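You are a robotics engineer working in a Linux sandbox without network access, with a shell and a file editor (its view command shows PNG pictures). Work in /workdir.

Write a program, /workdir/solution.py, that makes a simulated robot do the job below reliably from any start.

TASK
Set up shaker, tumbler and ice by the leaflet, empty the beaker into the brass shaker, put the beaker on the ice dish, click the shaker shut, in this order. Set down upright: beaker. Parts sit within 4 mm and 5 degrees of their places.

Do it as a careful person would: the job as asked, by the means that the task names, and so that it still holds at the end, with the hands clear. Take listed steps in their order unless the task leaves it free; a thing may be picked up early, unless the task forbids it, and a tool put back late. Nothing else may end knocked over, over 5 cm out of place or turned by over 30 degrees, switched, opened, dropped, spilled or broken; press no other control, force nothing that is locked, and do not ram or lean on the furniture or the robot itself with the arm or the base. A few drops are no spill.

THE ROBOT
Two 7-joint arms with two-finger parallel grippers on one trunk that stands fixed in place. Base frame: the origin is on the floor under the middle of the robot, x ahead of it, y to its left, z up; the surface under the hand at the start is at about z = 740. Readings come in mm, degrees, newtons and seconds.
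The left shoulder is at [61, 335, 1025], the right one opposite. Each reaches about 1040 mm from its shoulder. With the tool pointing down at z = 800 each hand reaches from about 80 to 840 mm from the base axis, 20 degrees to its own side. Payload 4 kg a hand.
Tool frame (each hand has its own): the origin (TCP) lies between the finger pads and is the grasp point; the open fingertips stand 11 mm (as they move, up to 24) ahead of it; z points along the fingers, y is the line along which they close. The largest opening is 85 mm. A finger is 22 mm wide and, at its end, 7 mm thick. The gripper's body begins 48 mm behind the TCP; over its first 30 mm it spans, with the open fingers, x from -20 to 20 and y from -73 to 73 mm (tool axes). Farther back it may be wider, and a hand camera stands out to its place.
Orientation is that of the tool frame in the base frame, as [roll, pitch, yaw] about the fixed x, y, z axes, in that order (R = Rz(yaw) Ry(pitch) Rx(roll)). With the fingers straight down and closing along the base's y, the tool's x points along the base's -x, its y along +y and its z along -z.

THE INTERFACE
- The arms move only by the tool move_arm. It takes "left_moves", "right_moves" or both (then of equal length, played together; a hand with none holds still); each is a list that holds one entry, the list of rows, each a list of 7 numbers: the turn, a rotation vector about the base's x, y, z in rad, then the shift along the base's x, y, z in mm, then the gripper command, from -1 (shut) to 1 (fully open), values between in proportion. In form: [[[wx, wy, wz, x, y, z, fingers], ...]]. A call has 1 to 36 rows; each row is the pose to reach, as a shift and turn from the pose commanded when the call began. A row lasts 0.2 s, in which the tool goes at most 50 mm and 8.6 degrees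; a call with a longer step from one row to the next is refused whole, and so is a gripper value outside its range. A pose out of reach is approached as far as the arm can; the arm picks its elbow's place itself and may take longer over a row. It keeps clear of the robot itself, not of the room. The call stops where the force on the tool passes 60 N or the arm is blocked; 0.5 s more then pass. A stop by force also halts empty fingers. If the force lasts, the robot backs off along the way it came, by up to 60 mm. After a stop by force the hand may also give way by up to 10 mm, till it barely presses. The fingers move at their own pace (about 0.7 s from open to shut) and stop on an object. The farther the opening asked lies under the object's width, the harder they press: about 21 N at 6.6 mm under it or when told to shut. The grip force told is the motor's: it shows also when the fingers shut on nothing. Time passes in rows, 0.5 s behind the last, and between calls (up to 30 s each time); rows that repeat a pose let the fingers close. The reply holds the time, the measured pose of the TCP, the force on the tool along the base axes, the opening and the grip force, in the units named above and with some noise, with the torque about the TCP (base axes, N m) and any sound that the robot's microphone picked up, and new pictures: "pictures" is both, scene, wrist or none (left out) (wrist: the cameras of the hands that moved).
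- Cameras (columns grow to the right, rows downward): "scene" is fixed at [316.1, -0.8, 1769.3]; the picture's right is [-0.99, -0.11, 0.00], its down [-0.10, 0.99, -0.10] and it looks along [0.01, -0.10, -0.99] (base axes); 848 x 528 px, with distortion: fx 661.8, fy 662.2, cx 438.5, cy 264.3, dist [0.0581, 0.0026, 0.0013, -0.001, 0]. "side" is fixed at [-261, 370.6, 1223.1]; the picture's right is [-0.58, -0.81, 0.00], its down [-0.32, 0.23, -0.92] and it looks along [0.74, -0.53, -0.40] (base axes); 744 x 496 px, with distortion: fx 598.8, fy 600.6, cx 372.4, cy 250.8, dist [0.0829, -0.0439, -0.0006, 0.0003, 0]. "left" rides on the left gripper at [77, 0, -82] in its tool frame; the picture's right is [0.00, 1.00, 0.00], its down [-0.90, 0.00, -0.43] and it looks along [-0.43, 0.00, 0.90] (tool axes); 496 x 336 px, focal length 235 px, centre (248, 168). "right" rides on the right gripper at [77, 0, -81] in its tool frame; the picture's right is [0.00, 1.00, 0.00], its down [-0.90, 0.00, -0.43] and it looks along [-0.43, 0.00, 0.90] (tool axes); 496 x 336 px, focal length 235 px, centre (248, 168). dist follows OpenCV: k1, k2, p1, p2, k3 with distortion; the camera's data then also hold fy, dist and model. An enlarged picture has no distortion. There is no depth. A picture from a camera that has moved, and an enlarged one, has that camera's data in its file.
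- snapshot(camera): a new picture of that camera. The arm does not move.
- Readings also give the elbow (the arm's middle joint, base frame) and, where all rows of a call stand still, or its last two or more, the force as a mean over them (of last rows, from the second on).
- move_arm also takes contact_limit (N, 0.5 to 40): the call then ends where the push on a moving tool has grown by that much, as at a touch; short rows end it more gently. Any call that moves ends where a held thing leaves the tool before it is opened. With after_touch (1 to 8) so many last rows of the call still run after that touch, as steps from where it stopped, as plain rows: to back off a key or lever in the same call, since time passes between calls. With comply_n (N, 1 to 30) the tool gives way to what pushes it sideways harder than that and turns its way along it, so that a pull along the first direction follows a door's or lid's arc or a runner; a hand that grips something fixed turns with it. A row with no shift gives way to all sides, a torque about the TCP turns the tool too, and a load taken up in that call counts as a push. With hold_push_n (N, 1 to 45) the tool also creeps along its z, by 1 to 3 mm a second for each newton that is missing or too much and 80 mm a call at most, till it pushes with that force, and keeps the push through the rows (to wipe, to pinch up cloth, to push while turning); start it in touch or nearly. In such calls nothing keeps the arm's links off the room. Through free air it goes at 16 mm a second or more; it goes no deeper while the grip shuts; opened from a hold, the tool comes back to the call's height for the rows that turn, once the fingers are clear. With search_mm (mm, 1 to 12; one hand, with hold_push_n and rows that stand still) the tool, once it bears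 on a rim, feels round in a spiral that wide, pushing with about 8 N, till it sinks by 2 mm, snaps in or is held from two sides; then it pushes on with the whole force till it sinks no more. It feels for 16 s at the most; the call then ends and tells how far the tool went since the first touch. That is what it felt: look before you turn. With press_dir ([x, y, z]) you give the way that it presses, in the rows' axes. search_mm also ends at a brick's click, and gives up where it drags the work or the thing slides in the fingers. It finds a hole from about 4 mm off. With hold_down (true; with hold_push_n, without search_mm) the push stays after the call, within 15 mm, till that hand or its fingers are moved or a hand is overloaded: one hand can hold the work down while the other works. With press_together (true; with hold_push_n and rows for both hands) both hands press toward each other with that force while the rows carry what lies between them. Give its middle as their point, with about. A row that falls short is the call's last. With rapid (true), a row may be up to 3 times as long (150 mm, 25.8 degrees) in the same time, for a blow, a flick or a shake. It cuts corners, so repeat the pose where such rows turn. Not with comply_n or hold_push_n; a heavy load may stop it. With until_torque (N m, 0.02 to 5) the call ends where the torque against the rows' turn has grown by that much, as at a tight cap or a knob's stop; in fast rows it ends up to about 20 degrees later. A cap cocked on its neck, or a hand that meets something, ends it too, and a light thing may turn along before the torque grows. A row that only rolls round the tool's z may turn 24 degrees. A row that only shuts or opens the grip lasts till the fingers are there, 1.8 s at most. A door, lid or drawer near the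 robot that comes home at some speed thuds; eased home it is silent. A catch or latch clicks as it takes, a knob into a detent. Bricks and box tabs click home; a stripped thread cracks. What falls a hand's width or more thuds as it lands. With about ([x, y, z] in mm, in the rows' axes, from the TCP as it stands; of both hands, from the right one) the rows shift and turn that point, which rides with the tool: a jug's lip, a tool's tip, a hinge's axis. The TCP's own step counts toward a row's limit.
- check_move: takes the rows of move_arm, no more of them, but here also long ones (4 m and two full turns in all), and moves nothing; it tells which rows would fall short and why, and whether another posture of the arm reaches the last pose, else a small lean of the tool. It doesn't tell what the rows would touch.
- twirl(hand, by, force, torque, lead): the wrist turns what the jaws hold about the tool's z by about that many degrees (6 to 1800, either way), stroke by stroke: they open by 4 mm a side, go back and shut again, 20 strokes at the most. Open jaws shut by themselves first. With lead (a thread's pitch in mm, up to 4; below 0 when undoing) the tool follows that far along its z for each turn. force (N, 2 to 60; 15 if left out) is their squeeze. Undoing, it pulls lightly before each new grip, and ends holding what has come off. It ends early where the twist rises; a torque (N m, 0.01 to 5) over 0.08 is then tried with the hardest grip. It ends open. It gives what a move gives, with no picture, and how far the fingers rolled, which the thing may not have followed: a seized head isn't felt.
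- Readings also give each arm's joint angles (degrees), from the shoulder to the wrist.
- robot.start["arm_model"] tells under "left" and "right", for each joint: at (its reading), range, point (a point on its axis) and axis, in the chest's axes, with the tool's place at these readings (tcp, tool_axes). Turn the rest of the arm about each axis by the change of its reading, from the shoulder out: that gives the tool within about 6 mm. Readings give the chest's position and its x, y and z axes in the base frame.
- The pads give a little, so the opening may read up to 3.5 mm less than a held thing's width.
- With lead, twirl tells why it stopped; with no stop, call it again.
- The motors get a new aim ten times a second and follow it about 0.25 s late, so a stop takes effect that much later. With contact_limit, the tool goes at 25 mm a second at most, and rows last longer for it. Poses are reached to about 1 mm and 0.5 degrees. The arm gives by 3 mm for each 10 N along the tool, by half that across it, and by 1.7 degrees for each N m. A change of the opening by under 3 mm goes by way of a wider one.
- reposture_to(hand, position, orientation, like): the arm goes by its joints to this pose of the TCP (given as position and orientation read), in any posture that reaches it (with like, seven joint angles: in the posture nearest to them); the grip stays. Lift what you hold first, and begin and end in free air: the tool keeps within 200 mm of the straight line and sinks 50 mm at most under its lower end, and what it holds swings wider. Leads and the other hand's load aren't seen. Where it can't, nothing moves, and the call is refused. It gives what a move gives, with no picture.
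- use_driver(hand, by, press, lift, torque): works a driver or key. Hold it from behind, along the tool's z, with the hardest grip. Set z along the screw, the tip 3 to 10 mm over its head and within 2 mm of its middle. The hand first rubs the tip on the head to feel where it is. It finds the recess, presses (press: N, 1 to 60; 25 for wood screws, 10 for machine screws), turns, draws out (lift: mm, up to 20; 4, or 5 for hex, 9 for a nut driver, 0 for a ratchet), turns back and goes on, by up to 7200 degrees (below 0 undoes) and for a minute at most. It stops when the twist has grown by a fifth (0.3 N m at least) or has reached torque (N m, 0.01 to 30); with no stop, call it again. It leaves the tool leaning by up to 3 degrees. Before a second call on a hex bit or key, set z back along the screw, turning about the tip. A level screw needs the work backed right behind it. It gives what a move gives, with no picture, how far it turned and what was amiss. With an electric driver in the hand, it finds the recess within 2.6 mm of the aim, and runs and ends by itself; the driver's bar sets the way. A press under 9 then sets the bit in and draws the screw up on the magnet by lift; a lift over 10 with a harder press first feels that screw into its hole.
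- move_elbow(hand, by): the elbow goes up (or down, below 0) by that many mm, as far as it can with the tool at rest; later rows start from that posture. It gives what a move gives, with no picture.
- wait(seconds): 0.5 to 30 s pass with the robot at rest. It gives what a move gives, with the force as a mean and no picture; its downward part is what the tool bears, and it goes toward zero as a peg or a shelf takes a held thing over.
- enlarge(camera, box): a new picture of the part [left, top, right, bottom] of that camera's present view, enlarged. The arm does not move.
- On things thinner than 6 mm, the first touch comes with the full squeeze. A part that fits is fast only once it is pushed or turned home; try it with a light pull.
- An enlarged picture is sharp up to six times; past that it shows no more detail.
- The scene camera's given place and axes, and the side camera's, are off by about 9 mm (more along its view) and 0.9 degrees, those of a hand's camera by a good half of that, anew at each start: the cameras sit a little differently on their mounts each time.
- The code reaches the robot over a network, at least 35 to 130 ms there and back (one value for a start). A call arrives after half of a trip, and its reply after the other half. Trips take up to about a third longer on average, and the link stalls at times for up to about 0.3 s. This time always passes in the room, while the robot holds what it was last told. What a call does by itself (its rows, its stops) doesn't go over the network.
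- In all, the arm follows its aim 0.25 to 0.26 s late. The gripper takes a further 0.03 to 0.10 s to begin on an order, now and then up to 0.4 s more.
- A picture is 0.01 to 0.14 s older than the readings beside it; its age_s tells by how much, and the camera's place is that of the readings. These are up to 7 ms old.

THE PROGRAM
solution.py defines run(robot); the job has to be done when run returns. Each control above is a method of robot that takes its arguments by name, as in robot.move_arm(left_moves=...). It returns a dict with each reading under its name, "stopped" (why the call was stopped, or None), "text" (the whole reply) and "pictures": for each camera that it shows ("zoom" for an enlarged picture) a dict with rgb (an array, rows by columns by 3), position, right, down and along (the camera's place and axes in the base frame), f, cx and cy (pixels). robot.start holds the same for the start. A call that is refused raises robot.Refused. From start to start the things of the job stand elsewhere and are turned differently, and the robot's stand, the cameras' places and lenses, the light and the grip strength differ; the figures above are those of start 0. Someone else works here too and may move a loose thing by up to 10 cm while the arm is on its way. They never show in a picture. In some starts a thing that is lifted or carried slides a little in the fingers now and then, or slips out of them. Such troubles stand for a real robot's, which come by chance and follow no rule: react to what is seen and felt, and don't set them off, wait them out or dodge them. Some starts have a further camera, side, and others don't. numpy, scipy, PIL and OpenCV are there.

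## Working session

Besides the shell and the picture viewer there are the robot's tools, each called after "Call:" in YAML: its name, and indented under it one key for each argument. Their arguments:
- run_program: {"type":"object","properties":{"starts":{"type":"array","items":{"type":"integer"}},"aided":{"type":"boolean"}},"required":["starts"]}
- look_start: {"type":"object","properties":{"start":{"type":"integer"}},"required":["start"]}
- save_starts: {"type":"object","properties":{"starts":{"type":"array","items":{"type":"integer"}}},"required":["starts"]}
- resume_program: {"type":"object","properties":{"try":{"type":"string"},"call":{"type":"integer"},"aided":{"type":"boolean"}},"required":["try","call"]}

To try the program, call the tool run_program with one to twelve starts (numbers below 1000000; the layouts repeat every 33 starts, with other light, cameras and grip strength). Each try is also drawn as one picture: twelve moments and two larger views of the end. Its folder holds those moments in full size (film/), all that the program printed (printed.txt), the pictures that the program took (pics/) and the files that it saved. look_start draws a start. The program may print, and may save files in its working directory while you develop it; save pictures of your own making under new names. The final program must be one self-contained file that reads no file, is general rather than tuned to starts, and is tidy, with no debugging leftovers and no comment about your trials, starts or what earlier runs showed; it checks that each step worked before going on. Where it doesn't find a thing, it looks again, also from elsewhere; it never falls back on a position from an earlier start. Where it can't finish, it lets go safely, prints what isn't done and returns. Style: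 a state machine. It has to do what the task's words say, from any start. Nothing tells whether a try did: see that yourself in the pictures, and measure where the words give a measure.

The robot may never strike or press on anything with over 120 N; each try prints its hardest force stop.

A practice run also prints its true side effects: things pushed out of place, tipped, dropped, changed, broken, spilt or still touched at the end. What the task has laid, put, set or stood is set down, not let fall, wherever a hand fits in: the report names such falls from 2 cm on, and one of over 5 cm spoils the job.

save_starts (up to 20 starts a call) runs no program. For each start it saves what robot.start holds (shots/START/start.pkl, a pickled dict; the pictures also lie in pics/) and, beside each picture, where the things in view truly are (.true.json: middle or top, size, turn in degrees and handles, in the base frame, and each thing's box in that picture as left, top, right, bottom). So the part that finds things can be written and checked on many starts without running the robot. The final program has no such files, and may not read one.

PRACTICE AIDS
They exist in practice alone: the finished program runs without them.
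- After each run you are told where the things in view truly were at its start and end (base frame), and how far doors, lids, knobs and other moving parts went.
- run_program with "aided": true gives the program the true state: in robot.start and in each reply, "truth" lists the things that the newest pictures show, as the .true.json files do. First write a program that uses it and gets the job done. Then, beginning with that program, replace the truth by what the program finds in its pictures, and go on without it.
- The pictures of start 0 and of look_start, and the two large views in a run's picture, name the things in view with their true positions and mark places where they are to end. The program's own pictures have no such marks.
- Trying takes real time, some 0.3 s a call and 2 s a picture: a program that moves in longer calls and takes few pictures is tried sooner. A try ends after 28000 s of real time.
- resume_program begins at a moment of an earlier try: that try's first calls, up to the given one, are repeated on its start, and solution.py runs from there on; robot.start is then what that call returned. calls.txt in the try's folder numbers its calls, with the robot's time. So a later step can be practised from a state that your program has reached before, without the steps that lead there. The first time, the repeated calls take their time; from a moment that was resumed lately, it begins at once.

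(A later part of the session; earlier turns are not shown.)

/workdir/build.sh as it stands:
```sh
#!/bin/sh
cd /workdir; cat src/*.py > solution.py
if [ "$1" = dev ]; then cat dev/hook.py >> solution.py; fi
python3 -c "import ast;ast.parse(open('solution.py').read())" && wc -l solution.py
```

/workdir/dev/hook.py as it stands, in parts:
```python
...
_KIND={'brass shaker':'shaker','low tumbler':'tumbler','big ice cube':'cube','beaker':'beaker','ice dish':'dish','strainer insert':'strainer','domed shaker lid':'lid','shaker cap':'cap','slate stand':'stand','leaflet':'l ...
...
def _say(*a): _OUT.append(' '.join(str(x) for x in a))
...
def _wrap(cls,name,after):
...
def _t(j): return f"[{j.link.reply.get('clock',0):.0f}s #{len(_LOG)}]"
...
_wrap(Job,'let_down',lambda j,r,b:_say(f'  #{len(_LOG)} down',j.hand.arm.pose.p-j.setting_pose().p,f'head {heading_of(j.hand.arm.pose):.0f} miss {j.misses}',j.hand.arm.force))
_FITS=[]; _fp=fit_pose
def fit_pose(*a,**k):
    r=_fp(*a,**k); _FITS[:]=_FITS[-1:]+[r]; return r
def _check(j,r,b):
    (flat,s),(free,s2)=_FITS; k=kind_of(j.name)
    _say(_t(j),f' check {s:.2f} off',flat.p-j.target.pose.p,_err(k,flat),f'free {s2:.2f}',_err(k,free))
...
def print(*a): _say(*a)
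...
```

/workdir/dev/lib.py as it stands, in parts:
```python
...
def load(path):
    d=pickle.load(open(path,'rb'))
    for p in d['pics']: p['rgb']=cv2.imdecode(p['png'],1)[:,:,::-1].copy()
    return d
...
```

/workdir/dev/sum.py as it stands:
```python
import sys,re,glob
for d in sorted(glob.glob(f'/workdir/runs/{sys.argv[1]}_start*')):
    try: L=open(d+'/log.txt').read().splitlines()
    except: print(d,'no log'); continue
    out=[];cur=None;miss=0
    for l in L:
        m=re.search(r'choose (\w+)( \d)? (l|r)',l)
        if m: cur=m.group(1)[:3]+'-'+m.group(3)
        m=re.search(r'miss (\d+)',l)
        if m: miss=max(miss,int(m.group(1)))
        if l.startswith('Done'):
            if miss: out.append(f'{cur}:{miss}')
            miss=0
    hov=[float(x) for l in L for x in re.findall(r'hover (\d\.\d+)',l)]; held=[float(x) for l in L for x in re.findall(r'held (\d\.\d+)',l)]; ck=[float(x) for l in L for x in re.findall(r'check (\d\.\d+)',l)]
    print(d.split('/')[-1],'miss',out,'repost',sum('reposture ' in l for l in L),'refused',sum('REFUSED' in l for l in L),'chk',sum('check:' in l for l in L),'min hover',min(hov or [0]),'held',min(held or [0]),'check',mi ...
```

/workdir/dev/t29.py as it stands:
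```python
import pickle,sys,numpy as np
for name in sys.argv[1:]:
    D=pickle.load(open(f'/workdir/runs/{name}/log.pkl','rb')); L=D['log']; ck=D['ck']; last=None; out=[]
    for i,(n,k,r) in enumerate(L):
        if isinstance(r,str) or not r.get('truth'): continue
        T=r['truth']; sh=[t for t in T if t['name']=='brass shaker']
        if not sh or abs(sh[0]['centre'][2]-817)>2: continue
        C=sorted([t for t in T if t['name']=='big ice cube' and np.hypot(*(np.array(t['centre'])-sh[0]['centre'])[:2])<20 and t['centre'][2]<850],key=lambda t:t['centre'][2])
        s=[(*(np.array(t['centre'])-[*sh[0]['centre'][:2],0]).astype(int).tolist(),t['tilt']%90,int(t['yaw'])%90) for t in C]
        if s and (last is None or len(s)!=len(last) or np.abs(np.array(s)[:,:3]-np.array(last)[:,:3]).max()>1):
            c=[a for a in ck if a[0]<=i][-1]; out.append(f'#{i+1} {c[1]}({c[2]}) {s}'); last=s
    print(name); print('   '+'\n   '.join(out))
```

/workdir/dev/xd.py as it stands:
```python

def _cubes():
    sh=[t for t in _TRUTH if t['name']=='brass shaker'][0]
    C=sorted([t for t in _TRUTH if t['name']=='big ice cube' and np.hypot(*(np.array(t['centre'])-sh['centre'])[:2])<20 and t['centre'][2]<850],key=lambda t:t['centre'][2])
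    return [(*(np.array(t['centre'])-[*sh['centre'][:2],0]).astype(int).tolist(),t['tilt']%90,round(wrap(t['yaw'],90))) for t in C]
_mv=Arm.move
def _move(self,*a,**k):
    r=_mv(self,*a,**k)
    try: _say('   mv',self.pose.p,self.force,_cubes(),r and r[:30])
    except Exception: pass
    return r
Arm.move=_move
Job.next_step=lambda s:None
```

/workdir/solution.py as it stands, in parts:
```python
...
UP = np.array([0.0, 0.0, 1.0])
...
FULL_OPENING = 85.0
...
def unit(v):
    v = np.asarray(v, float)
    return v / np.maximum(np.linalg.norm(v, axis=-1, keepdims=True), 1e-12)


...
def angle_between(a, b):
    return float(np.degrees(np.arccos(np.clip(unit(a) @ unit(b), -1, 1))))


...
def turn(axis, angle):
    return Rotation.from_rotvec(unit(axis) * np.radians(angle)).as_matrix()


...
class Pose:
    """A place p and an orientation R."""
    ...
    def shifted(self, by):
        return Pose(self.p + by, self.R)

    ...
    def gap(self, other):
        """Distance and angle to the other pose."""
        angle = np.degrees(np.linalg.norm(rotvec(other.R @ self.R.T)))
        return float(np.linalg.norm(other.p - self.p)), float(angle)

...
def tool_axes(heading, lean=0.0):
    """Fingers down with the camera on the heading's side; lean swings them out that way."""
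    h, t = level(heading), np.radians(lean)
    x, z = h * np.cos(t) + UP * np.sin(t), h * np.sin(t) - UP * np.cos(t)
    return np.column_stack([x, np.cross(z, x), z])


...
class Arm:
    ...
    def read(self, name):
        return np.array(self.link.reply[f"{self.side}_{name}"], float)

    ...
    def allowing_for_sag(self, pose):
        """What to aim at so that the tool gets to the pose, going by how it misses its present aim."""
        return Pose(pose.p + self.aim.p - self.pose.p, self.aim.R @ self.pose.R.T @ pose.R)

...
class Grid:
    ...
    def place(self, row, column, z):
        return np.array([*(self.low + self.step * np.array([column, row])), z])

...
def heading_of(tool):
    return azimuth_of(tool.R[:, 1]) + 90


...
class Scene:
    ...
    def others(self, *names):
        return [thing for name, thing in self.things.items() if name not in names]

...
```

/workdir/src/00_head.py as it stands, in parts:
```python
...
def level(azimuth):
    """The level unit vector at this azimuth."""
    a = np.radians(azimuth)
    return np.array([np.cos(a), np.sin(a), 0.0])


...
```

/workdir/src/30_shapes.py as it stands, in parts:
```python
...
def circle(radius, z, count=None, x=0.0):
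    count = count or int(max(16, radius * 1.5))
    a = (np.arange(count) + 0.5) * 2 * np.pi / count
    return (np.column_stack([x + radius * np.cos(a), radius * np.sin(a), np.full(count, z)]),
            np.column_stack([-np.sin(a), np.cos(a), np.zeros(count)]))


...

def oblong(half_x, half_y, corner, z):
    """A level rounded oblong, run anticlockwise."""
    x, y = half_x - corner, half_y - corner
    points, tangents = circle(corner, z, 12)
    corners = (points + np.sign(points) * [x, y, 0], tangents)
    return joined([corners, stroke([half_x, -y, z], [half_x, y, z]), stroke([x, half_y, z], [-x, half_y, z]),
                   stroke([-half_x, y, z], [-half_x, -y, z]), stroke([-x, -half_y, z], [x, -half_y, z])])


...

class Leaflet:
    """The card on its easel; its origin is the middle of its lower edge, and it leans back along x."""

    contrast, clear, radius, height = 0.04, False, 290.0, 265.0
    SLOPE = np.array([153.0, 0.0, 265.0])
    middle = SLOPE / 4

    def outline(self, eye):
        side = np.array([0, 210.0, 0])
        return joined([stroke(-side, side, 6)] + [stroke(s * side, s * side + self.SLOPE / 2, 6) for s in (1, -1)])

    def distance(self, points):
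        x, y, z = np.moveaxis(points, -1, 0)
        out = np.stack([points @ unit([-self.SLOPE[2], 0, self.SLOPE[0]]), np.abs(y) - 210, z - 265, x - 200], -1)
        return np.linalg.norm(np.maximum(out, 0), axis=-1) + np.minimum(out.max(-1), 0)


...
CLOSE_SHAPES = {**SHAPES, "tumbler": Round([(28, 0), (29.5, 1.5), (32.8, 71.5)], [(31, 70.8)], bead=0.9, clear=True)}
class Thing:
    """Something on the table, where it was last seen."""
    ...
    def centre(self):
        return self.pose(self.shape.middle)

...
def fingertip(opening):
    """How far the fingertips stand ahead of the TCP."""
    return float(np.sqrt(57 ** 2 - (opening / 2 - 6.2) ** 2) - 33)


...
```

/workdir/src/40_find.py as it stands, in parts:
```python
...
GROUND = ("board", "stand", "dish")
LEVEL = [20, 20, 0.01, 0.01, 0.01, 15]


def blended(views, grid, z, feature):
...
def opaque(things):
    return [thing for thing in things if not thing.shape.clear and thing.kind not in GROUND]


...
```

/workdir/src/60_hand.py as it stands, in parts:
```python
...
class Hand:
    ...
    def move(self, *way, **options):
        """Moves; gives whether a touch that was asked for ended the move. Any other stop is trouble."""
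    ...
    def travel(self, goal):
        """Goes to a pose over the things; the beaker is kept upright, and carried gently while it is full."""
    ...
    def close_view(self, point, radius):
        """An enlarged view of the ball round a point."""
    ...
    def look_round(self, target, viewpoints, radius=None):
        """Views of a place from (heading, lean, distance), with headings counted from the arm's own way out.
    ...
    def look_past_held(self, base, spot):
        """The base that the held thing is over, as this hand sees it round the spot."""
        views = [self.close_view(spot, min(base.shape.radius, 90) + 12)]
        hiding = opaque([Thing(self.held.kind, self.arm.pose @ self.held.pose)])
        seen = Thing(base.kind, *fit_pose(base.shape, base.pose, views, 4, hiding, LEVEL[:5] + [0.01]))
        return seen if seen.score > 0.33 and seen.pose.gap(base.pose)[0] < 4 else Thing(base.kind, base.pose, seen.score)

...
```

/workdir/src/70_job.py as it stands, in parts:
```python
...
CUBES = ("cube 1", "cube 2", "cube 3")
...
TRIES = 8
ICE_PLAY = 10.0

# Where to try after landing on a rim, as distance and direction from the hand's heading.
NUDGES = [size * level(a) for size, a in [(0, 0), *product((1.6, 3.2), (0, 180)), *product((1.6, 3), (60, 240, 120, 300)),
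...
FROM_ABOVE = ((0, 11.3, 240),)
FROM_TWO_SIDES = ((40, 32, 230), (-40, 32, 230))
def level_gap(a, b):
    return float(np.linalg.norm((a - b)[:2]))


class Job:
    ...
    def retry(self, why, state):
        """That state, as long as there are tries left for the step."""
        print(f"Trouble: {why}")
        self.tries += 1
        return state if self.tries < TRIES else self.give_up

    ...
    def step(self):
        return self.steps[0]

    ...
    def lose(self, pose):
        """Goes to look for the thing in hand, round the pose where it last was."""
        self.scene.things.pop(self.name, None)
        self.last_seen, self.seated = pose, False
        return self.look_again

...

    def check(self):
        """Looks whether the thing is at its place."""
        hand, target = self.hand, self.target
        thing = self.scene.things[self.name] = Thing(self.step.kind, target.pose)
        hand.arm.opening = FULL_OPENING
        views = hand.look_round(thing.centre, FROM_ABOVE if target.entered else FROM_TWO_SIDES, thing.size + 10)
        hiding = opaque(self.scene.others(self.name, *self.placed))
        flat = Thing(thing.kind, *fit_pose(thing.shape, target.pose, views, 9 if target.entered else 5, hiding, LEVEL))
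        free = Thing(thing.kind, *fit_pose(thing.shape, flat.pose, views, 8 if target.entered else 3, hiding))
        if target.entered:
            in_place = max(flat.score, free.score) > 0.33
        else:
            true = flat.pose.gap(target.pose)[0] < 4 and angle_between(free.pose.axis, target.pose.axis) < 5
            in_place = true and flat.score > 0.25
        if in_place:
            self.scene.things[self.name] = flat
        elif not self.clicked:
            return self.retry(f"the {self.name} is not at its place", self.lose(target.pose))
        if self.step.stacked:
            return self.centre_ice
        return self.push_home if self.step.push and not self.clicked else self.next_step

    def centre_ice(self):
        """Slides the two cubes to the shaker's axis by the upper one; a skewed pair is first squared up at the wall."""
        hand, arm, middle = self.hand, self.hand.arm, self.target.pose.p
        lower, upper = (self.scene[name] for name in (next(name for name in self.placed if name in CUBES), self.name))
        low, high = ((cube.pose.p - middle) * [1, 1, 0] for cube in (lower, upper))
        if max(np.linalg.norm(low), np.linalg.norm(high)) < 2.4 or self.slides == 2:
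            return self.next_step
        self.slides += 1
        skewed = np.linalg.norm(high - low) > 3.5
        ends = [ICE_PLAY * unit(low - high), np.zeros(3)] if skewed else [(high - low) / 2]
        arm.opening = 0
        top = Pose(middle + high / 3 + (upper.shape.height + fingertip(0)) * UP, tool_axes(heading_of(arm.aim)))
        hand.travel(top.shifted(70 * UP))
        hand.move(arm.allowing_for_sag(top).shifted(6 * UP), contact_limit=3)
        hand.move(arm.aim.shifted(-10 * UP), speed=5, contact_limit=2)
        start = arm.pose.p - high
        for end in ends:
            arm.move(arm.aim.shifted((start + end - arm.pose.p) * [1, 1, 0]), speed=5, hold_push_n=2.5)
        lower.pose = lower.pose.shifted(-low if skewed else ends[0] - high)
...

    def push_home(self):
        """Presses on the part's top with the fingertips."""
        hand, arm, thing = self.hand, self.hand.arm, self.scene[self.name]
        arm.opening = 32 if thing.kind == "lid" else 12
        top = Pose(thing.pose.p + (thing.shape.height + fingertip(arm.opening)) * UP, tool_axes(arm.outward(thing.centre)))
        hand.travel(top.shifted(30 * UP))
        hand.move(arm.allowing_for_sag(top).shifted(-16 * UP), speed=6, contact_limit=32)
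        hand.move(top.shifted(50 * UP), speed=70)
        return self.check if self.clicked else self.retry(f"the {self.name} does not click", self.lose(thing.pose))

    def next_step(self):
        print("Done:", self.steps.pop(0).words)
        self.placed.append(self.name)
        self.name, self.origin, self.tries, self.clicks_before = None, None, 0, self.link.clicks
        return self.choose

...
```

```bash
cd /workdir && python3 - <<'EOF'
import re
p='src/30_shapes.py'; s=open(p).read()
s=s.replace('''def oblong(half_x, half_y, corner, z):
    """A level rounded oblong, run anticlockwise."""
    x, y = half_x - corner, half_y - corner
    points, tangents = circle(corner, z, 12)''','''def oblong(half_x, half_y, corner, z, corner_points=12):
    """A level rounded oblong, run anticlockwise."""
    x, y = half_x - corner, half_y - corner
    points, tangents = circle(corner, z, corner_points)''')
s=s.replace('''class Leaflet:''','''class CubeFromAbove(Cube):
    """Its rounded corners tell it from a cube that shows through it."""

    contrast = 0.05

    def outline(self, eye):
        return oblong(18.5, 18.5, 3, 34, 20)


class Leaflet:''')
open(p,'w').write(s)

p='src/70_job.py'; s=open(p).read()
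a=s.index('    def check(self):'); b=s.index('    def push_home(self):')
s=s[:a]+'''    def check(self):
        """Looks whether the thing is at its place."""
        hand, target = self.hand, self.target
        thing = self.scene.things[self.name] = Thing(self.step.kind, target.pose)
        hand.arm.opening = FULL_OPENING
        if target.entered:
            return self.check_ice
        views = hand.look_round(thing.centre, FROM_TWO_SIDES, thing.size + 10)
        hiding = opaque(self.scene.others(self.name, *self.placed))
        flat, score = fit_pose(thing.shape, target.pose, views, 5, hiding, LEVEL)
        free = fit_pose(thing.shape, flat, views, 3, hiding)[0]
        if score > 0.25 and flat.gap(target.pose)[0] < 4 and angle_between(free.axis, target.pose.axis) < 5:
            thing.pose, thing.score = flat, score
        elif not self.clicked:
            return self.retry(f"the {self.name} is not at its place", self.lose(target.pose))
        return self.push_home if self.step.push and not self.clicked else self.next_step

    def check_ice(self):
        """Looks down into the vessel and measures the cube against its rim."""
        cube, vessel = self.scene[self.name], self.scene[self.step.base]
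        mouth = vessel.pose(vessel.shape.height * UP)
        views = self.hand.look_round(cube.centre, FROM_ABOVE, cube.size + 10)
        guesses = [cube.pose @ Pose([x, y, 0], turn(UP, yaw))
                   for x, y, yaw in product(range(-10, 11, 5), range(-10, 11, 5), range(-36, 37, 18))]
        pose, score = max((fit_pose(CubeFromAbove(37, 37, 37), guess, views, 4, freedom=LEVEL) for guess in guesses),
                          key=lambda fit: fit[1])
        if score < 0.33:
            return self.retry(f"the {self.name} is not at its place", self.lose(cube.pose))
        wide = self.hand.close_view(mouth, vessel.shape.radius + 8)
        rim, rim_score = fit_pose(CLOSE_SHAPES[vessel.kind], vessel.pose, [wide], 4, freedom=LEVEL_UNTURNED)
        cube.pose = pose.shifted((vessel.pose.p - rim.p) * (rim_score > 0.33))
        return self.centre_ice if mouth[2] - cube.centre[2] < FINGER_REACH else self.next_step

    def centre_ice(self):
        """Slides the vessel's cubes to its axis by the upper one; a skewed pair is first squared up at the wall."""
        hand, arm, middle = self.hand, self.hand.arm, self.target.pose.p
        upper = self.scene[self.name]
        lower = next(self.scene[name] for name in self.placed if name in CUBES) if self.step.stacked else upper
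        low, high = ((cube.pose.p - middle) * [1, 1, 0] for cube in (lower, upper))
        if max(np.linalg.norm(low), np.linalg.norm(high)) < 2.6 or self.slides == 2:
            return self.next_step
        self.slides += 1
        skewed = np.linalg.norm(high - low) > 3.5
        ends = [ICE_PLAY * unit(low - high), np.zeros(3)] if skewed else [(high - low) / 2]
        arm.opening = 0
        top = Pose(middle + high / 3 + (upper.shape.height + fingertip(0)) * UP, tool_axes(heading_of(arm.aim)))
        hand.travel(top.shifted(70 * UP))
        hand.move(arm.allowing_for_sag(top).shifted(6 * UP), contact_limit=3)
        hand.move(arm.aim.shifted(-10 * UP), speed=5, contact_limit=2)
        start = arm.pose.p - high
        for end in ends:
            arm.move(arm.aim.shifted((start + end - arm.pose.p) * [1, 1, 0]), speed=5, hold_push_n=2.5)
        lower.pose = lower.pose.shifted(-low if skewed else ends[0] - high)
        hand.move(arm.aim.shifted(8 * UP), speed=15)
        hand.move(arm.aim.shifted(70 * UP), speed=70)
        return self.check

'''+s[b:]
s=s.replace("ICE_PLAY = 10.0\n","ICE_PLAY = 10.0\nFINGER_REACH = 70.0\n")
s=s.replace("self.name, self.origin, self.tries, self.clicks_before = None, None, 0, self.link.clicks","self.name, self.origin, self.clicks_before = None, None, self.link.clicks\n        self.tries = self.slides = 0")
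open(p,'w').write(s)
p='src/40_find.py'; s=open(p).read()
s=s.replace("LEVEL = [20, 20, 0.01, 0.01, 0.01, 15]\n","LEVEL = [20, 20, 0.01, 0.01, 0.01, 15]\nLEVEL_UNTURNED = [20, 20, 0.01, 0.01, 0.01, 0.01]\n")
open(p,'w').write(s)
p='src/60_hand.py'; s=open(p).read()
s=s.replace("LEVEL[:5] + [0.01]","LEVEL_UNTURNED")
open(p,'w').write(s)
p='dev/hook.py'; s=open(p).read()
s=s.replace("""def _check(j,r,b):
""","""def _rel(j):
    bs=[t for t in _TRUTH if _KIND.get(t['name'])==j.step.base]
    if not bs: return ''
    return [(*(np.array(t['centre'])-[*bs[0]['centre'][:2],0]).astype(int).tolist(),t['tilt']%90) for t in _TRUTH if t['name']=='big ice cube' and level_gap(np.array(t['centre']),np.array(bs[0]['centre']))<20]
def _ice(j,r,b):
    t=j.scene.things.get(j.name)
    _say(_t(j),' ice check',t and t.pose.p-j.target.pose.p,f'rim {_FITS[-1][1]:.2f} best {_BEST[0]:.2f}','true',_rel(j))
_wrap(Job,'check_ice',_ice)
def _check(j,r,b):
    _BEST[0]=0
    if j.target.entered: return
""")
s=s.replace("r=_fp(*a,**k); _FITS[:]=_FITS[-1:]+[r]; return r","r=_fp(*a,**k); _FITS[:]=_FITS[-1:]+[r]\n    if isinstance(a[0],CubeFromAbove): _BEST[0]=max(_BEST[0],r[1])\n    return r")
s=s.replace("_FITS=[];","_FITS=[]; _BEST=[0];")
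open(p,'w').write(s)
EOF
python3 dev/res.py 018_start59 236 check "{'slides':0}" && cat dev/xd.py >> solution.py
```

```text
2177 solution.py
```

Call:
resume_program:
  try: "018_start59"
  call: 236
  aided: true

```text
start 59: the program ran to its end; ended at 354 s after 16 calls; force stops 0; side effects: none; picture: runs/024_start59/film.png
truly, at the start (base frame, mm): brass shaker middle [518.0, 187.0, 799.0], turned 82.0 degrees; low tumbler middle [493.0, -10.0, 782.0], turned -94.0 degrees; big ice cube middle [304.0, 320.0, 776.0], turned -3.0 degrees; big ice cube middle [304.0, 258.0, 776.0], turned 5.0 degrees; big ice cube middle [344.0, 222.0, 772.0], turned 10.0 degrees; beaker middle [459.0, 327.0, 806.0], turned 151.0 degrees; ice dish middle [332.0, 271.0, 754.0], turned -89.0 degrees; strainer insert middle [412.0, -309.0, 761.0], turned -112.0 degrees; domed shaker lid middle [230.0, -120.0, 775.0], turned -178.0 degrees; shaker cap middle [504.0, -134.0, 752.0], turned 12.0 degrees; slate stand middle [368.0, 30.0, 760.0], turned -90.0 degrees; shaker board middle [368.0, 30.0, 745.0], turned -90.0 degrees; leaflet middle [721.0, 40.0, 873.0], turned -81.0 degrees
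truly, at the end (base frame, mm): brass shaker middle [370.0, 78.0, 817.0], turned 78.0 degrees; low tumbler middle [368.0, -24.0, 794.0], turned -114.0 degrees; big ice cube middle [367.0, 78.0, 780.0], turned 0.0 degrees; big ice cube middle [304.0, 258.0, 776.0], turned 5.0 degrees; big ice cube middle [370.0, 77.0, 817.0], turned -1.0 degrees; beaker middle [459.0, 327.0, 806.0], turned 151.0 degrees; ice dish middle [332.0, 271.0, 754.0], turned -89.0 degrees; strainer insert middle [412.0, -310.0, 761.0], turned -112.0 degrees; domed shaker lid middle [230.0, -120.0, 775.0], turned -178.0 degrees; shaker cap middle [504.0, -134.0, 752.0], turned 12.0 degrees; slate stand middle [368.0, 30.0, 760.0], turned -90.0 degrees; shaker board middle [368.0, 30.0, 745.0], turned -90.0 degrees; leaflet middle [721.0, 40.0, 873.0], turned -81.0 degrees
 real 22 mem 101
```

```bash
cd /workdir && cat runs/024_start59/log.txt
```

```text
   mv [323.1 121.  963.7] [-0.2  0.1  0.1] [(-1, 8, 817, 0, -1)] None
[333s #240]  ice check [-0.6  7.9 -0. ] rim 0.70 best 0.74 true [(-1, 0, 780, 0), (-1, 8, 817, 0)]
   mv [368.7  82.3 928.7] [-0.8 -0.5 -0.5] [(-1, 0, 780, 0, 0), (-1, 8, 817, 0, -1)] None
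   mv [369.2  83.9 865.3] [0.4 0.7 0.1] [(-1, 0, 780, 0, 0), (-1, 8, 817, 0, -1)] None
   mv [368.6  84.6 859.6] [-0.4  0.6  0.5] [(-1, 0, 780, 0, 0), (-1, 8, 817, 0, -1)] stopped in row 8 (left hand): 
   mv [372.8  68.7 859.7] [-1.2  1.8  3.9] [(1, -7, 780, 0, 0), (3, -8, 817, 0, -1)] None
   mv [369.4  74.9 859.6] [-0.3  0.4  3.3] [(-3, -1, 780, 0, 0), (0, -2, 817, 0, -1)] None
   mv [369.2  74.8 867.6] [-0.4  0.1  0.2] [(-3, 0, 780, 0, 0), (0, -1, 817, 0, -1)] None
   mv [370.2  75.6 937.7] [-0.1 -0.3 -0.4] [(-3, 0, 780, 0, 0), (0, -1, 817, 0, -1)] None
   mv [321.7 119.2 963.3] [ 0.3  0.6 -0.1] [(-3, 0, 780, 0, 0), (0, -1, 817, 0, -1)] None
[353s #252]  ice check [ 0.1 -0.6 -0. ] rim 0.67 best 0.81 true [(0, -1, 817, 0)]
```

```bash
cd /workdir && python3 - <<'EOF'
p='src/70_job.py'; s=open(p).read()
s=s.replace("""        ends = [ICE_PLAY * unit(low - high), np.zeros(3)] if skewed else [(high - low) / 2]
""","""        side = max((level(lower.pose.yaw + a) for a in range(0, 360, 90)), key=lambda side: side @ (low - high))
        ends = [ICE_PLAY * side, np.zeros(3)] if skewed else [(high - low) / 2]
""").replace("ICE_PLAY = 10.0","ICE_PLAY = 9.0")
open(p,'w').write(s)
EOF
./build.sh dev
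```

```text
2178 solution.py
```

Call:
run_program:
  starts: [34,35,37,39,40,43,44,46]
  aided: true

```text
start 34: the program ran to its end; ended at 494 s after 338 calls; force stops 0; side effects: none; picture: runs/025_start34/film.png
truly, at the start (base frame, mm): brass shaker middle [664.0, 113.0, 799.0], turned -101.0 degrees; low tumbler middle [621.0, -96.0, 786.0], turned -165.0 degrees; big ice cube middle [455.0, 220.0, 772.0], turned -3.0 degrees; big ice cube middle [455.0, 158.0, 772.0], turned 4.0 degrees; big ice cube middle [455.0, 96.0, 772.0], turned -1.0 degrees; beaker middle [599.0, 294.0, 796.0], turned 134.0 degrees; ice dish middle [455.0, 158.0, 754.0], turned -90.0 degrees; strainer insert middle [586.0, -433.0, 759.0], turned 119.0 degrees; domed shaker lid middle [402.0, -278.0, 777.0], turned 138.0 degrees; shaker cap middle [417.0, -406.0, 757.0], turned -117.0 degrees; slate stand middle [518.0, -70.0, 760.0], turned -90.0 degrees; shaker board middle [518.0, -70.0, 745.0], turned -90.0 degrees
truly, at the end (base frame, mm): brass shaker middle [520.0, -21.0, 817.0], turned -130.0 degrees; low tumbler middle [517.0, -123.0, 794.0], turned 160.0 degrees; big ice cube middle [529.0, -20.0, 817.0], turned 0.0 degrees; big ice cube middle [517.0, -124.0, 784.0], turned 1.0 degrees; big ice cube middle [527.0, -20.0, 780.0], turned 0.0 degrees; beaker middle [455.0, 160.0, 810.0], turned 118.0 degrees; ice dish middle [455.0, 158.0, 754.0], turned -90.0 degrees; strainer insert middle [520.0, -22.0, 882.0], turned 117.0 degrees; domed shaker lid middle [520.0, -21.0, 896.0], turned 140.0 degrees; shaker cap middle [520.0, -21.0, 919.0], turned -119.0 degrees
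The job is done. real 602 mem 355

start 35: the program ran to its end; ended at 526 s after 355 calls; force stops 0; side effects: none; picture: runs/025_start35/film.png
truly, at the start (base frame, mm): brass shaker middle [464.0, 136.0, 809.0], turned 110.0 degrees; low tumbler middle [347.0, -232.0, 786.0], turned 63.0 degrees; big ice cube middle [305.0, 220.0, 772.0], turned -3.0 degrees; big ice cube middle [305.0, 158.0, 772.0], turned 4.0 degrees; big ice cube middle [305.0, 96.0, 772.0], turned -1.0 degrees; beaker middle [401.0, 291.0, 796.0], turned -176.0 degrees; ice dish middle [305.0, 158.0, 754.0], turned -90.0 degrees; strainer insert middle [464.0, -392.0, 763.0], turned -50.0 degrees; domed shaker lid middle [511.0, -106.0, 774.0], turned -177.0 degrees; shaker cap middle [326.0, -415.0, 758.0], turned 45.0 degrees
truly, at the end (base frame, mm): brass shaker middle [368.0, -22.0, 817.0], turned 109.0 degrees; low tumbler middle [368.0, -122.0, 794.0], turned 63.0 degrees; big ice cube middle [369.0, -122.0, 784.0], turned 0.0 degrees; big ice cube middle [376.0, -21.0, 817.0], turned 0.0 degrees; big ice cube middle [376.0, -22.0, 780.0], turned 0.0 degrees; beaker middle [305.0, 156.0, 810.0], turned 169.0 degrees; ice dish middle [305.0, 158.0, 754.0], turned -90.0 degrees; strainer insert middle [369.0, -22.0, 882.0], turned -49.0 degrees; domed shaker lid middle [368.0, -22.0, 896.0], turned -178.0 degrees; shaker cap middle [368.0, -22.0, 919.0], turned 66.0 degrees
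The job is done. real 641 mem 355

start 37: the program ran to its end; ended at 532 s after 382 calls; force stops 0; side effects: none; picture: runs/025_start37/film.png
truly, at the start (base frame, mm): brass shaker middle [589.0, 127.0, 809.0], turned 177.0 degrees; low tumbler middle [662.0, -194.0, 776.0], turned -158.0 degrees; big ice cube middle [455.0, 220.0, 772.0], turned -3.0 degrees; big ice cube middle [455.0, 158.0, 772.0], turned 4.0 degrees; big ice cube middle [455.0, 96.0, 772.0], turned -1.0 degrees; beaker middle [637.0, 287.0, 796.0], turned 97.0 degrees; ice dish middle [455.0, 158.0, 754.0], turned -90.0 degrees; strainer insert middle [371.0, -366.0, 753.0], turned -66.0 degrees; domed shaker lid middle [373.0, -54.0, 774.0], turned -147.0 degrees; shaker cap middle [530.0, -247.0, 762.0], turned -47.0 degrees
truly, at the end (base frame, mm): brass shaker middle [517.0, -23.0, 817.0], turned 176.0 degrees; low tumbler middle [517.0, -123.0, 794.0], turned 142.0 degrees; big ice cube middle [517.0, -24.0, 817.0], turned 0.0 degrees; big ice cube middle [517.0, -124.0, 784.0], turned -90.0 degrees; big ice cube middle [516.0, -23.0, 780.0], turned 0.0 degrees; beaker middle [455.0, 159.0, 810.0], turned 81.0 degrees; ice dish middle [455.0, 158.0, 754.0], turned -90.0 degrees; strainer insert middle [517.0, -23.0, 882.0], turned -65.0 degrees; domed shaker lid middle [517.0, -23.0, 896.0], turned -145.0 degrees; shaker cap middle [517.0, -23.0, 919.0], turned -46.0 degrees
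Trouble: the cube sits askew in the fingers
The job is done. real 613 mem 355

start 39: the program ran to its end; ended at 521 s after 356 calls; force stops 0; side effects: none; picture: runs/025_start39/film.png
truly, at the start (base frame, mm): brass shaker middle [663.0, 41.0, 799.0], turned -82.0 degrees; low tumbler middle [647.0, -237.0, 781.0], turned -47.0 degrees; big ice cube middle [455.0, 221.0, 768.0], turned -2.0 degrees; big ice cube middle [452.0, 179.0, 768.0], turned 5.0 degrees; big ice cube middle [441.0, 128.0, 772.0], turned 13.0 degrees; beaker middle [613.0, 242.0, 806.0], turned 57.0 degrees; ice dish middle [464.0, 116.0, 754.0], turned 12.0 degrees; strainer insert middle [447.0, -447.0, 753.0], turned -51.0 degrees; domed shaker lid middle [653.0, -105.0, 775.0], turned -148.0 degrees; shaker cap middle [666.0, -353.0, 752.0], turned -139.0 degrees; slate stand middle [518.0, -70.0, 760.0], turned -90.0 degrees; shaker board middle [518.0, -70.0, 745.0], turned -90.0 degrees
truly, at the end (base frame, mm): brass shaker middle [519.0, -23.0, 817.0], turned -108.0 degrees; low tumbler middle [517.0, -124.0, 794.0], turned -62.0 degrees; big ice cube middle [524.0, -22.0, 780.0], turned 0.0 degrees; big ice cube middle [522.0, -21.0, 817.0], turned 0.0 degrees; big ice cube middle [517.0, -124.0, 784.0], turned -2.0 degrees; beaker middle [463.0, 114.0, 810.0], turned 39.0 degrees; ice dish middle [464.0, 116.0, 754.0], turned 12.0 degrees; strainer insert middle [519.0, -23.0, 882.0], turned -52.0 degrees; domed shaker lid middle [519.0, -23.0, 896.0], turned -147.0 degrees; shaker cap middle [519.0, -23.0, 919.0], turned -139.0 degrees
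The job is done. real 633 mem 355

start 40: the program ran to its end; ended at 488 s after 342 calls; force stops 0; side effects: none; picture: runs/025_start40/film.png
truly, at the start (base frame, mm): brass shaker middle [551.0, 149.0, 809.0], turned 178.0 degrees; low tumbler middle [596.0, -110.0, 782.0], turned -122.0 degrees; big ice cube middle [405.0, 270.0, 768.0], turned -3.0 degrees; big ice cube middle [405.0, 208.0, 768.0], turned 4.0 degrees; big ice cube middle [398.0, 156.0, 772.0], turned 42.0 degrees; beaker middle [562.0, 279.0, 806.0], turned 77.0 degrees; ice dish middle [381.0, 145.0, 754.0], turned -176.0 degrees; strainer insert middle [511.0, -336.0, 763.0], turned -107.0 degrees; domed shaker lid middle [464.0, -189.0, 779.0], turned -164.0 degrees; shaker cap middle [378.0, -52.0, 762.0], turned -87.0 degrees; slate stand middle [468.0, -20.0, 760.0], turned -90.0 degrees; shaker board middle [468.0, -20.0, 745.0], turned -90.0 degrees
truly, at the end (base frame, mm): brass shaker middle [468.0, 27.0, 817.0], turned 178.0 degrees; low tumbler middle [468.0, -74.0, 794.0], turned -163.0 degrees; big ice cube middle [475.0, 29.0, 780.0], turned 0.0 degrees; big ice cube middle [475.0, 31.0, 817.0], turned 0.0 degrees; big ice cube middle [467.0, -74.0, 784.0], turned 90.0 degrees; beaker middle [383.0, 144.0, 810.0], turned 67.0 degrees; ice dish middle [381.0, 146.0, 754.0], turned -176.0 degrees; strainer insert middle [468.0, 27.0, 882.0], turned -106.0 degrees; domed shaker lid middle [468.0, 27.0, 896.0], turned -164.0 degrees; shaker cap middle [468.0, 27.0, 919.0], turned -146.0 degrees
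The job is done. real 586 mem 354

start 43: the program ran to its end; ended at 504 s after 338 calls; force stops 0; side effects: none; picture: runs/025_start43/film.png
truly, at the start (base frame, mm): brass shaker middle [566.0, 110.0, 809.0], turned -90.0 degrees; low tumbler middle [655.0, -175.0, 776.0], turned -68.0 degrees; big ice cube middle [455.0, 220.0, 772.0], turned -3.0 degrees; big ice cube middle [455.0, 158.0, 772.0], turned 4.0 degrees; big ice cube middle [455.0, 96.0, 772.0], turned -1.0 degrees; beaker middle [549.0, 199.0, 806.0], turned 170.0 degrees; ice dish middle [455.0, 158.0, 754.0], turned -90.0 degrees; strainer insert middle [620.0, -413.0, 761.0], turned -20.0 degrees; domed shaker lid middle [394.0, -193.0, 776.0], turned 88.0 degrees; shaker cap middle [507.0, -236.0, 762.0], turned -16.0 degrees; slate stand middle [518.0, -70.0, 760.0], turned -90.0 degrees; shaker board middle [518.0, -70.0, 745.0], turned -90.0 degrees
truly, at the end (base frame, mm): brass shaker middle [519.0, -22.0, 817.0], turned -90.0 degrees; low tumbler middle [518.0, -123.0, 794.0], turned -106.0 degrees; big ice cube middle [517.0, -123.0, 784.0], turned 90.0 degrees; big ice cube middle [517.0, -25.0, 817.0], turned 1.0 degrees; big ice cube middle [518.0, -22.0, 780.0], turned 1.0 degrees; beaker middle [453.0, 160.0, 810.0], turned 175.0 degrees; ice dish middle [455.0, 158.0, 754.0], turned -90.0 degrees; strainer insert middle [519.0, -22.0, 882.0], turned -19.0 degrees; domed shaker lid middle [519.0, -22.0, 896.0], turned 88.0 degrees; shaker cap middle [519.0, -22.0, 919.0], turned -15.0 degrees
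The job is done. real 594 mem 355

start 44: the program ran to its end; ended at 522 s after 374 calls; force stops 0; side effects: none; picture: runs/025_start44/film.png
truly, at the start (base frame, mm): brass shaker middle [660.0, 181.0, 799.0], turned -120.0 degrees; low tumbler middle [654.0, -140.0, 776.0], turned -15.0 degrees; big ice cube middle [455.0, 270.0, 772.0], turned -3.0 degrees; big ice cube middle [455.0, 208.0, 772.0], turned 4.0 degrees; big ice cube middle [455.0, 146.0, 772.0], turned -1.0 degrees; beaker middle [559.0, 307.0, 806.0], turned 14.0 degrees; ice dish middle [455.0, 208.0, 754.0], turned -90.0 degrees; strainer insert middle [522.0, -322.0, 763.0], turned 41.0 degrees; domed shaker lid middle [378.0, -104.0, 775.0], turned -18.0 degrees; shaker cap middle [396.0, -350.0, 757.0], turned 74.0 degrees; slate stand middle [518.0, -20.0, 760.0], turned -90.0 degrees; shaker board middle [518.0, -20.0, 745.0], turned -90.0 degrees
truly, at the end (base frame, mm): brass shaker middle [517.0, 27.0, 817.0], turned -152.0 degrees; low tumbler middle [517.0, -73.0, 794.0], turned -31.0 degrees; big ice cube middle [518.0, -72.0, 784.0], turned 5.0 degrees; big ice cube middle [518.0, 28.0, 780.0], turned 0.0 degrees; big ice cube middle [518.0, 27.0, 817.0], turned -1.0 degrees; beaker middle [456.0, 208.0, 810.0], turned -2.0 degrees; ice dish middle [455.0, 208.0, 754.0], turned -90.0 degrees; strainer insert middle [518.0, 27.0, 882.0], turned 41.0 degrees; domed shaker lid middle [517.0, 27.0, 896.0], turned -16.0 degrees; shaker cap middle [517.0, 27.0, 919.0], turned -2.0 degrees
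Trouble: the shaker is not where it was
The job is done. real 622 mem 354

start 46: the program ran to its end; ended at 522 s after 344 calls; force stops 0; side effects: none; picture: runs/025_start46/film.png
truly, at the start (base frame, mm): brass shaker middle [557.0, 178.0, 804.0], turned -102.0 degrees; low tumbler middle [522.0, -145.0, 786.0], turned 171.0 degrees; big ice cube middle [355.0, 270.0, 772.0], turned -3.0 degrees; big ice cube middle [355.0, 208.0, 772.0], turned 4.0 degrees; big ice cube middle [355.0, 146.0, 772.0], turned -1.0 degrees; beaker middle [439.0, 308.0, 806.0], turned -84.0 degrees; ice dish middle [355.0, 208.0, 754.0], turned -90.0 degrees; strainer insert middle [514.0, -257.0, 763.0], turned 162.0 degrees; domed shaker lid middle [366.0, -200.0, 779.0], turned -90.0 degrees; shaker cap middle [331.0, -20.0, 762.0], turned 176.0 degrees; slate stand middle [418.0, -20.0, 760.0], turned -90.0 degrees; shaker board middle [418.0, -20.0, 745.0], turned -90.0 degrees
truly, at the end (base frame, mm): brass shaker middle [417.0, 26.0, 817.0], turned -132.0 degrees; low tumbler middle [418.0, -75.0, 794.0], turned 164.0 degrees; big ice cube middle [419.0, -76.0, 784.0], turned 90.0 degrees; big ice cube middle [417.0, 26.0, 780.0], turned 0.0 degrees; big ice cube middle [417.0, 27.0, 817.0], turned 0.0 degrees; beaker middle [354.0, 207.0, 810.0], turned -139.0 degrees; ice dish middle [355.0, 208.0, 754.0], turned -90.0 degrees; strainer insert middle [418.0, 26.0, 882.0], turned 161.0 degrees; domed shaker lid middle [417.0, 26.0, 896.0], turned -90.0 degrees; shaker cap middle [417.0, 26.0, 919.0], turned 175.0 degrees
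The job is done. real 620 mem 355
```

```bash
cd /workdir && python3 dev/t29.py $(ls runs | grep ^025) ; python3 dev/sum.py 025; grep -h -E "ice check|pour " runs/025_start*/log.txt | cut -c1-170
```

```text
025_start34
   #161 let_down(cube 1) [(-1, 2, 841, 1, 0)]
   #162 let_down(cube 1) [(0, 0, 835, 0, 0)]
   #163 release(cube 1) [(0, 0, 780, 0, 0)]
   #185 let_down(cube 3) [(0, 0, 780, 0, 0), (0, -1, 839, 0, 0)]
   #186 let_down(cube 3) [(0, 0, 780, 0, 0), (1, 0, 836, 0, 0)]
   #187 release(cube 3) [(0, 0, 780, 0, 0), (0, -1, 817, 0, 0)]
   #301 let_down(lid) [(5, 1, 780, 0, 0), (7, 1, 817, 0, 0)]
   #302 let_down(lid) [(7, 1, 780, 0, 0), (9, 1, 817, 0, 0)]
025_start35
   #160 let_down(cube 2) [(0, 1, 841, 0, 0)]
   #161 let_down(cube 2) [(0, 1, 835, 1, 0)]
   #162 release(cube 2) [(0, 1, 780, 0, 0)]
   #184 let_down(cube 3) [(0, 1, 780, 0, 0), (0, -1, 841, 0, 0)]
   #185 let_down(cube 3) [(0, 1, 780, 0, 0), (0, -2, 835, 0, 0)]
   #186 release(cube 3) [(0, 1, 780, 0, 0), (0, -2, 817, 0, 0)]
   #196 check(cube 3) [(0, 7, 780, 0, 0), (0, 9, 817, 0, 0)]
   #197 check(cube 3) [(0, -2, 780, 0, 0), (0, -1, 817, 0, 0)]
   #316 let_down(lid) [(8, -1, 780, 0, 0), (8, 1, 817, 0, 0)]
025_start37
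   #165 let_down(cube 2) [(0, 1, 840, 0, 0)]
   #166 let_down(cube 2) [(0, 0, 835, 0, 0)]
   #167 release(cube 2) [(-1, 0, 780, 0, 0)]
   #189 let_down(cube 3) [(-1, 0, 780, 0, 0), (-1, -1, 840, 0, 0)]
   #190 let_down(cube 3) [(-1, 0, 780, 0, 0), (-1, -1, 835, 0, 0)]
   #191 release(cube 3) [(-1, 0, 780, 0, 0), (0, -1, 817, 0, 0)]
025_start39
   #163 let_down(cube 1) [(1, -1, 841, 0, 0)]
   #164 let_down(cube 1) [(1, 0, 836, 0, 0)]
   #165 release(cube 1) [(-3, -1, 780, 0, 0)]
   #185 let_down(cube 3) [(-3, -1, 780, 0, 0), (-1, -2, 841, 0, 0)]
   #186 let_down(cube 3) [(-3, -1, 780, 0, 0), (0, -1, 834, 0, 0)]
   #187 release(cube 3) [(-3, -1, 780, 0, 0), (1, -1, 817, 0, 0)]
   #197 check(cube 3) [(-8, 1, 780, 0, 0), (-9, 1, 817, 0, 0)]
   #198 check(cube 3) [(1, -1, 780, 0, 0), (-1, 0, 817, 0, 0)]
   #319 let_down(lid) [(4, 1, 780, 0, 0), (3, 1, 817, 0, 0)]
025_start40
   #167 let_down(cube 3) [(0, -1, 843, 0, 0)]
   #168 let_down(cube 3) [(1, -3, 836, 0, 0)]
   #169 release(cube 3) [(1, -3, 780, 0, 0)]
   #189 let_down(cube 2) [(1, -3, 780, 0, 0), (-1, -1, 839, 0, 0)]
   #190 let_down(cube 2) [(1, -3, 780, 0, 0), (2, -1, 834, 0, 0)]
   #191 release(cube 2) [(1, -3, 780, 0, 0), (1, -1, 817, 0, 0)]
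   #305 let_down(lid) [(7, 2, 780, 0, 0), (7, 4, 817, 0, 0)]
025_start43
   #161 let_down(cube 2) [(0, -1, 836, 0, 0)]
   #162 let_down(cube 2) [(0, 0, 829, 0, 0)]
   #163 release(cube 2) [(0, 1, 780, 0, 0)]
   #185 let_down(cube 3) [(0, 1, 780, 0, 0), (0, -2, 840, 0, 0)]
   #186 let_down(cube 3) [(0, 1, 780, 0, 0), (-1, -1, 834, 0, 0)]
   #187 release(cube 3) [(1, 1, 780, 0, 0), (0, -2, 817, 0, 1)]
   #302 let_down(lid) [(-1, 0, 781, 0, 0), (-1, -2, 818, 0, 0)]
025_start44
   #185 let_down(cube 3) [(0, -1, 839, 0, 0)]
   #186 let_down(cube 3) [(0, -1, 834, 0, 0)]
   #187 release(cube 3) [(1, -1, 780, 0, 0)]
   #207 let_down(cube 2) [(1, -1, 780, 0, 0), (-1, 0, 838, 0, 0)]
   #208 let_down(cube 2) [(1, -1, 780, 0, 0), (-1, 0, 832, 0, 0)]
   #209 release(cube 2) [(1, -1, 780, 0, 0), (0, 5, 817, 0, 89)]
   #219 check(cube 2) [(0, -8, 780, 0, 0), (0, -10, 817, 0, 89)]
   #220 check(cube 2) [(0, 1, 780, 0, 0), (0, -1, 817, 0, 89)]
025_start46
   #167 let_down(cube 3) [(1, -1, 841, 0, 0)]
   #168 let_down(cube 3) [(0, 0, 835, 0, 0)]
   #169 release(cube 3) [(0, -1, 780, 0, 0)]
   #189 let_down(cube 1) [(0, -1, 780, 0, 0), (1, 1, 841, 0, 0)]
   #190 let_down(cube 1) [(0, -1, 780, 0, 0), (0, 0, 835, 0, 0)]
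   #191 release(cube 1) [(0, -1, 780, 0, 0), (0, 0, 817, 0, 0)]
025_start34 miss [] repost 6 refused 0 chk 2 min hover 0.5 held 0.55 check 0.55 stock 1
025_start35 miss [] repost 9 refused 0 chk 1 min hover 0.55 held 0.54 check 0.57 stock 1
025_start37 miss ['sha-r:1'] repost 6 refused 0 chk 1 min hover 0.46 held 0.55 check 0.54 stock 2
025_start39 miss [] repost 7 refused 0 chk 2 min hover 0.52 held 0.57 check 0.54 stock 1
025_start40 miss [] repost 8 refused 0 chk 2 min hover 0.48 held 0.57 check 0.52 stock 1
025_start43 miss [] repost 6 refused 0 chk 2 min hover 0.47 held 0.54 check 0.53 stock 1
025_start44 miss [] repost 6 refused 0 chk 1 min hover 0.0 held 0.5 check 0.55 stock 2
025_start46 miss [] repost 9 refused 0 chk 2 min hover 0.57 held 0.57 check 0.6 stock 1
[221s #168]  ice check [ 0.3  0.4 -0. ] rim 0.63 best 0.76 true [(0, 0, 780, 0)]
[257s #192]  ice check [ 0.1 -0.3 -0. ] rim 0.62 best 0.77 true [(0, -1, 817, 0), (0, 0, 780, 0)]
[285s #214]  ice check [-0.4 -0.8  0. ] rim 0.80 best 0.60 true [(0, -1, 784, 0)]
  pour 65 [[  0. 240.  14.]]
  pour 63 [[  0. 240.  18.]]
[214s #167]  ice check [ 0.2  1.3 -0. ] rim 0.61 best 0.67 true [(0, 1, 780, 0)]
[247s #191]  ice check [ 0.4 -2.  -0. ] rim 0.68 best 0.77 true [(0, -2, 817, 0), (0, 1, 780, 0)]
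[265s #203]  ice check [-0.2  0.  -0. ] rim 0.69 best 0.80 true [(0, -1, 817, 0), (0, -2, 780, 0)]
[291s #225]  ice check [ 0.6  0.1 -0. ] rim 0.78 best 0.60 true [(1, 1, 784, 0)]
  pour 19 [[-15. 225.  14.]]
  pour 16 [[-15. 225.  14.]]
[223s #172]  ice check [-1.  -0.3 -0. ] rim 0.58 best 0.74 true [(-1, 0, 780, 0)]
[258s #196]  ice check [-0.1 -1.  -0. ] rim 0.67 best 0.82 true [(0, -1, 817, 0), (-1, 0, 780, 0)]
[332s #258]  ice check [-0.5 -0.6 -0. ] rim 0.79 best 0.63 true [(-1, -1, 784, 0)]
  pour 64 [[  0. 240.  14.]]
  pour 62 [[  0. 240.  14.]]
[223s #170]  ice check [-2.7 -0.6 -0. ] rim 0.71 best 0.78 true [(-3, -1, 780, 0)]
[252s #192]  ice check [ 0.7 -1.1 -0. ] rim 0.74 best 0.81 true [(-3, -1, 780, 0), (1, -1, 817, 0)]
[270s #204]  ice check [-0.7  0.  -0. ] rim 0.73 best 0.80 true [(0, -1, 780, 0), (-1, 0, 817, 0)]
[305s #228]  ice check [ 0.2 -0.4 -0. ] rim 0.70 best 0.50 true [(0, 0, 784, 0)]
  pour 59 [[  0. 240.  14.]]
  pour 59 [[  0. 240.  14.]]
[236s #174]  ice check [-0.1 -2.  -0. ] rim 0.57 best 0.79 true [(1, -3, 780, 0)]
[264s #196]  ice check [ 0.9 -0.1 -0. ] rim 0.67 best 0.81 true [(1, -3, 780, 0), (1, -1, 817, 0)]
[290s #218]  ice check [-1.  -0.6 -0. ] rim 0.82 best 0.71 true [(0, 0, 784, 0)]
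  pour 26 [[-15. 240.  14.]]
  pour 26 [[-15. 240.  14.]]
[228s #168]  ice check [ 0.5  1.2 -0. ] rim 0.58 best 0.74 true [(0, 1, 780, 0)]
[264s #192]  ice check [-0.5 -1.1 -0. ] rim 0.65 best 0.81 true [(0, -2, 817, 0), (1, 1, 780, 0)]
[296s #214]  ice check [-0.2 -0.1 -0. ] rim 0.78 best 0.61 true [(0, 0, 784, 0)]
  pour 63 [[ 15. 240.  14.]]
  pour 64 [[ 15. 240.  14.]]
[241s #192]  ice check [ 0.8 -0.5 -0. ] rim 0.64 best 0.78 true [(1, -1, 780, 0)]
[268s #214]  ice check [-0.7  5.2 -0. ] rim 0.65 best 0.73 true [(1, -1, 780, 0), (0, 5, 817, 0)]
[287s #226]  ice check [-0.  -0.4 -0. ] rim 0.66 best 0.79 true [(0, 1, 780, 0), (0, -1, 817, 0)]
[314s #248]  ice check [ 0.1  1.3 -0. ] rim 0.79 best 0.63 true [(0, 1, 784, 0)]
  pour 49 [[  0. 240.  14.]]
  pour 50 [[360. 240.  14.]]
[243s #174]  ice check [-0.2 -1.  -0. ] rim 0.66 best 0.78 true [(0, -1, 780, 0)]
[271s #196]  ice check [-0.3  0.3 -0. ] rim 0.69 best 0.80 true [(0, -1, 780, 0), (0, 0, 817, 0)]
[302s #218]  ice check [ 0.4 -0.2 -0. ] rim 0.82 best 0.64 true [(1, -1, 784, 0)]
  pour 21 [[-30. 225.  14.]]
  pour 18 [[-30. 225.  14.]]
```

```bash
cd /workdir && cat > dev/t37.py <<'EOF'
import pickle,sys,numpy as np
for name in sys.argv[1:]:
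    D=pickle.load(open(f'/workdir/runs/{name}/log.pkl','rb')); L=D['log']; ck=D['ck']; out=[]; sh=None; last=None
    c0=[a[0] for a in ck if a[1]=='pour'][0]
    for i,(n,k,r) in enumerate(L):
        if isinstance(r,str) or not r.get('truth'): continue
        T=r['truth']; s=[t for t in T if t['name']=='brass shaker']
        if s: sh=np.array(s[0]['centre'])
        if i<c0: continue
        C=sorted([t for t in T if t['name']=='big ice cube' and np.hypot(*(np.array(t['centre'])-sh)[:2])<20 and t['centre'][2]<860],key=lambda t:t['centre'][2])
        s=[tuple(np.array(t['centre']).astype(int).tolist()) for t in C]
        c=[a for a in ck if a[0]<=i][-1]
        if s and (s,c[1])!=last: out.append(f"#{i+1} {r['clock']:.0f}s {n} {c[1]}({c[2]}) {sh[:2]} {s}"); last=(s,c[1])
    print(name); print('   '+'\n   '.join(out))
EOF
python3 dev/t37.py 025_start34 025_start35 025_start40 025_start39
```

```text
Traceback (most recent call last):
  File "/workdir/dev/t37.py", line 13, in <module>
    if s and (s,c[1])!=last: out.append(f"#{i+1} {r['clock']:.0f}s {n} {c[1]}({c[2]}) {sh[:2]} {s}"); last=(s,c[1])
                                                  ~^^^^^^^^^
KeyError: 'clock'
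```

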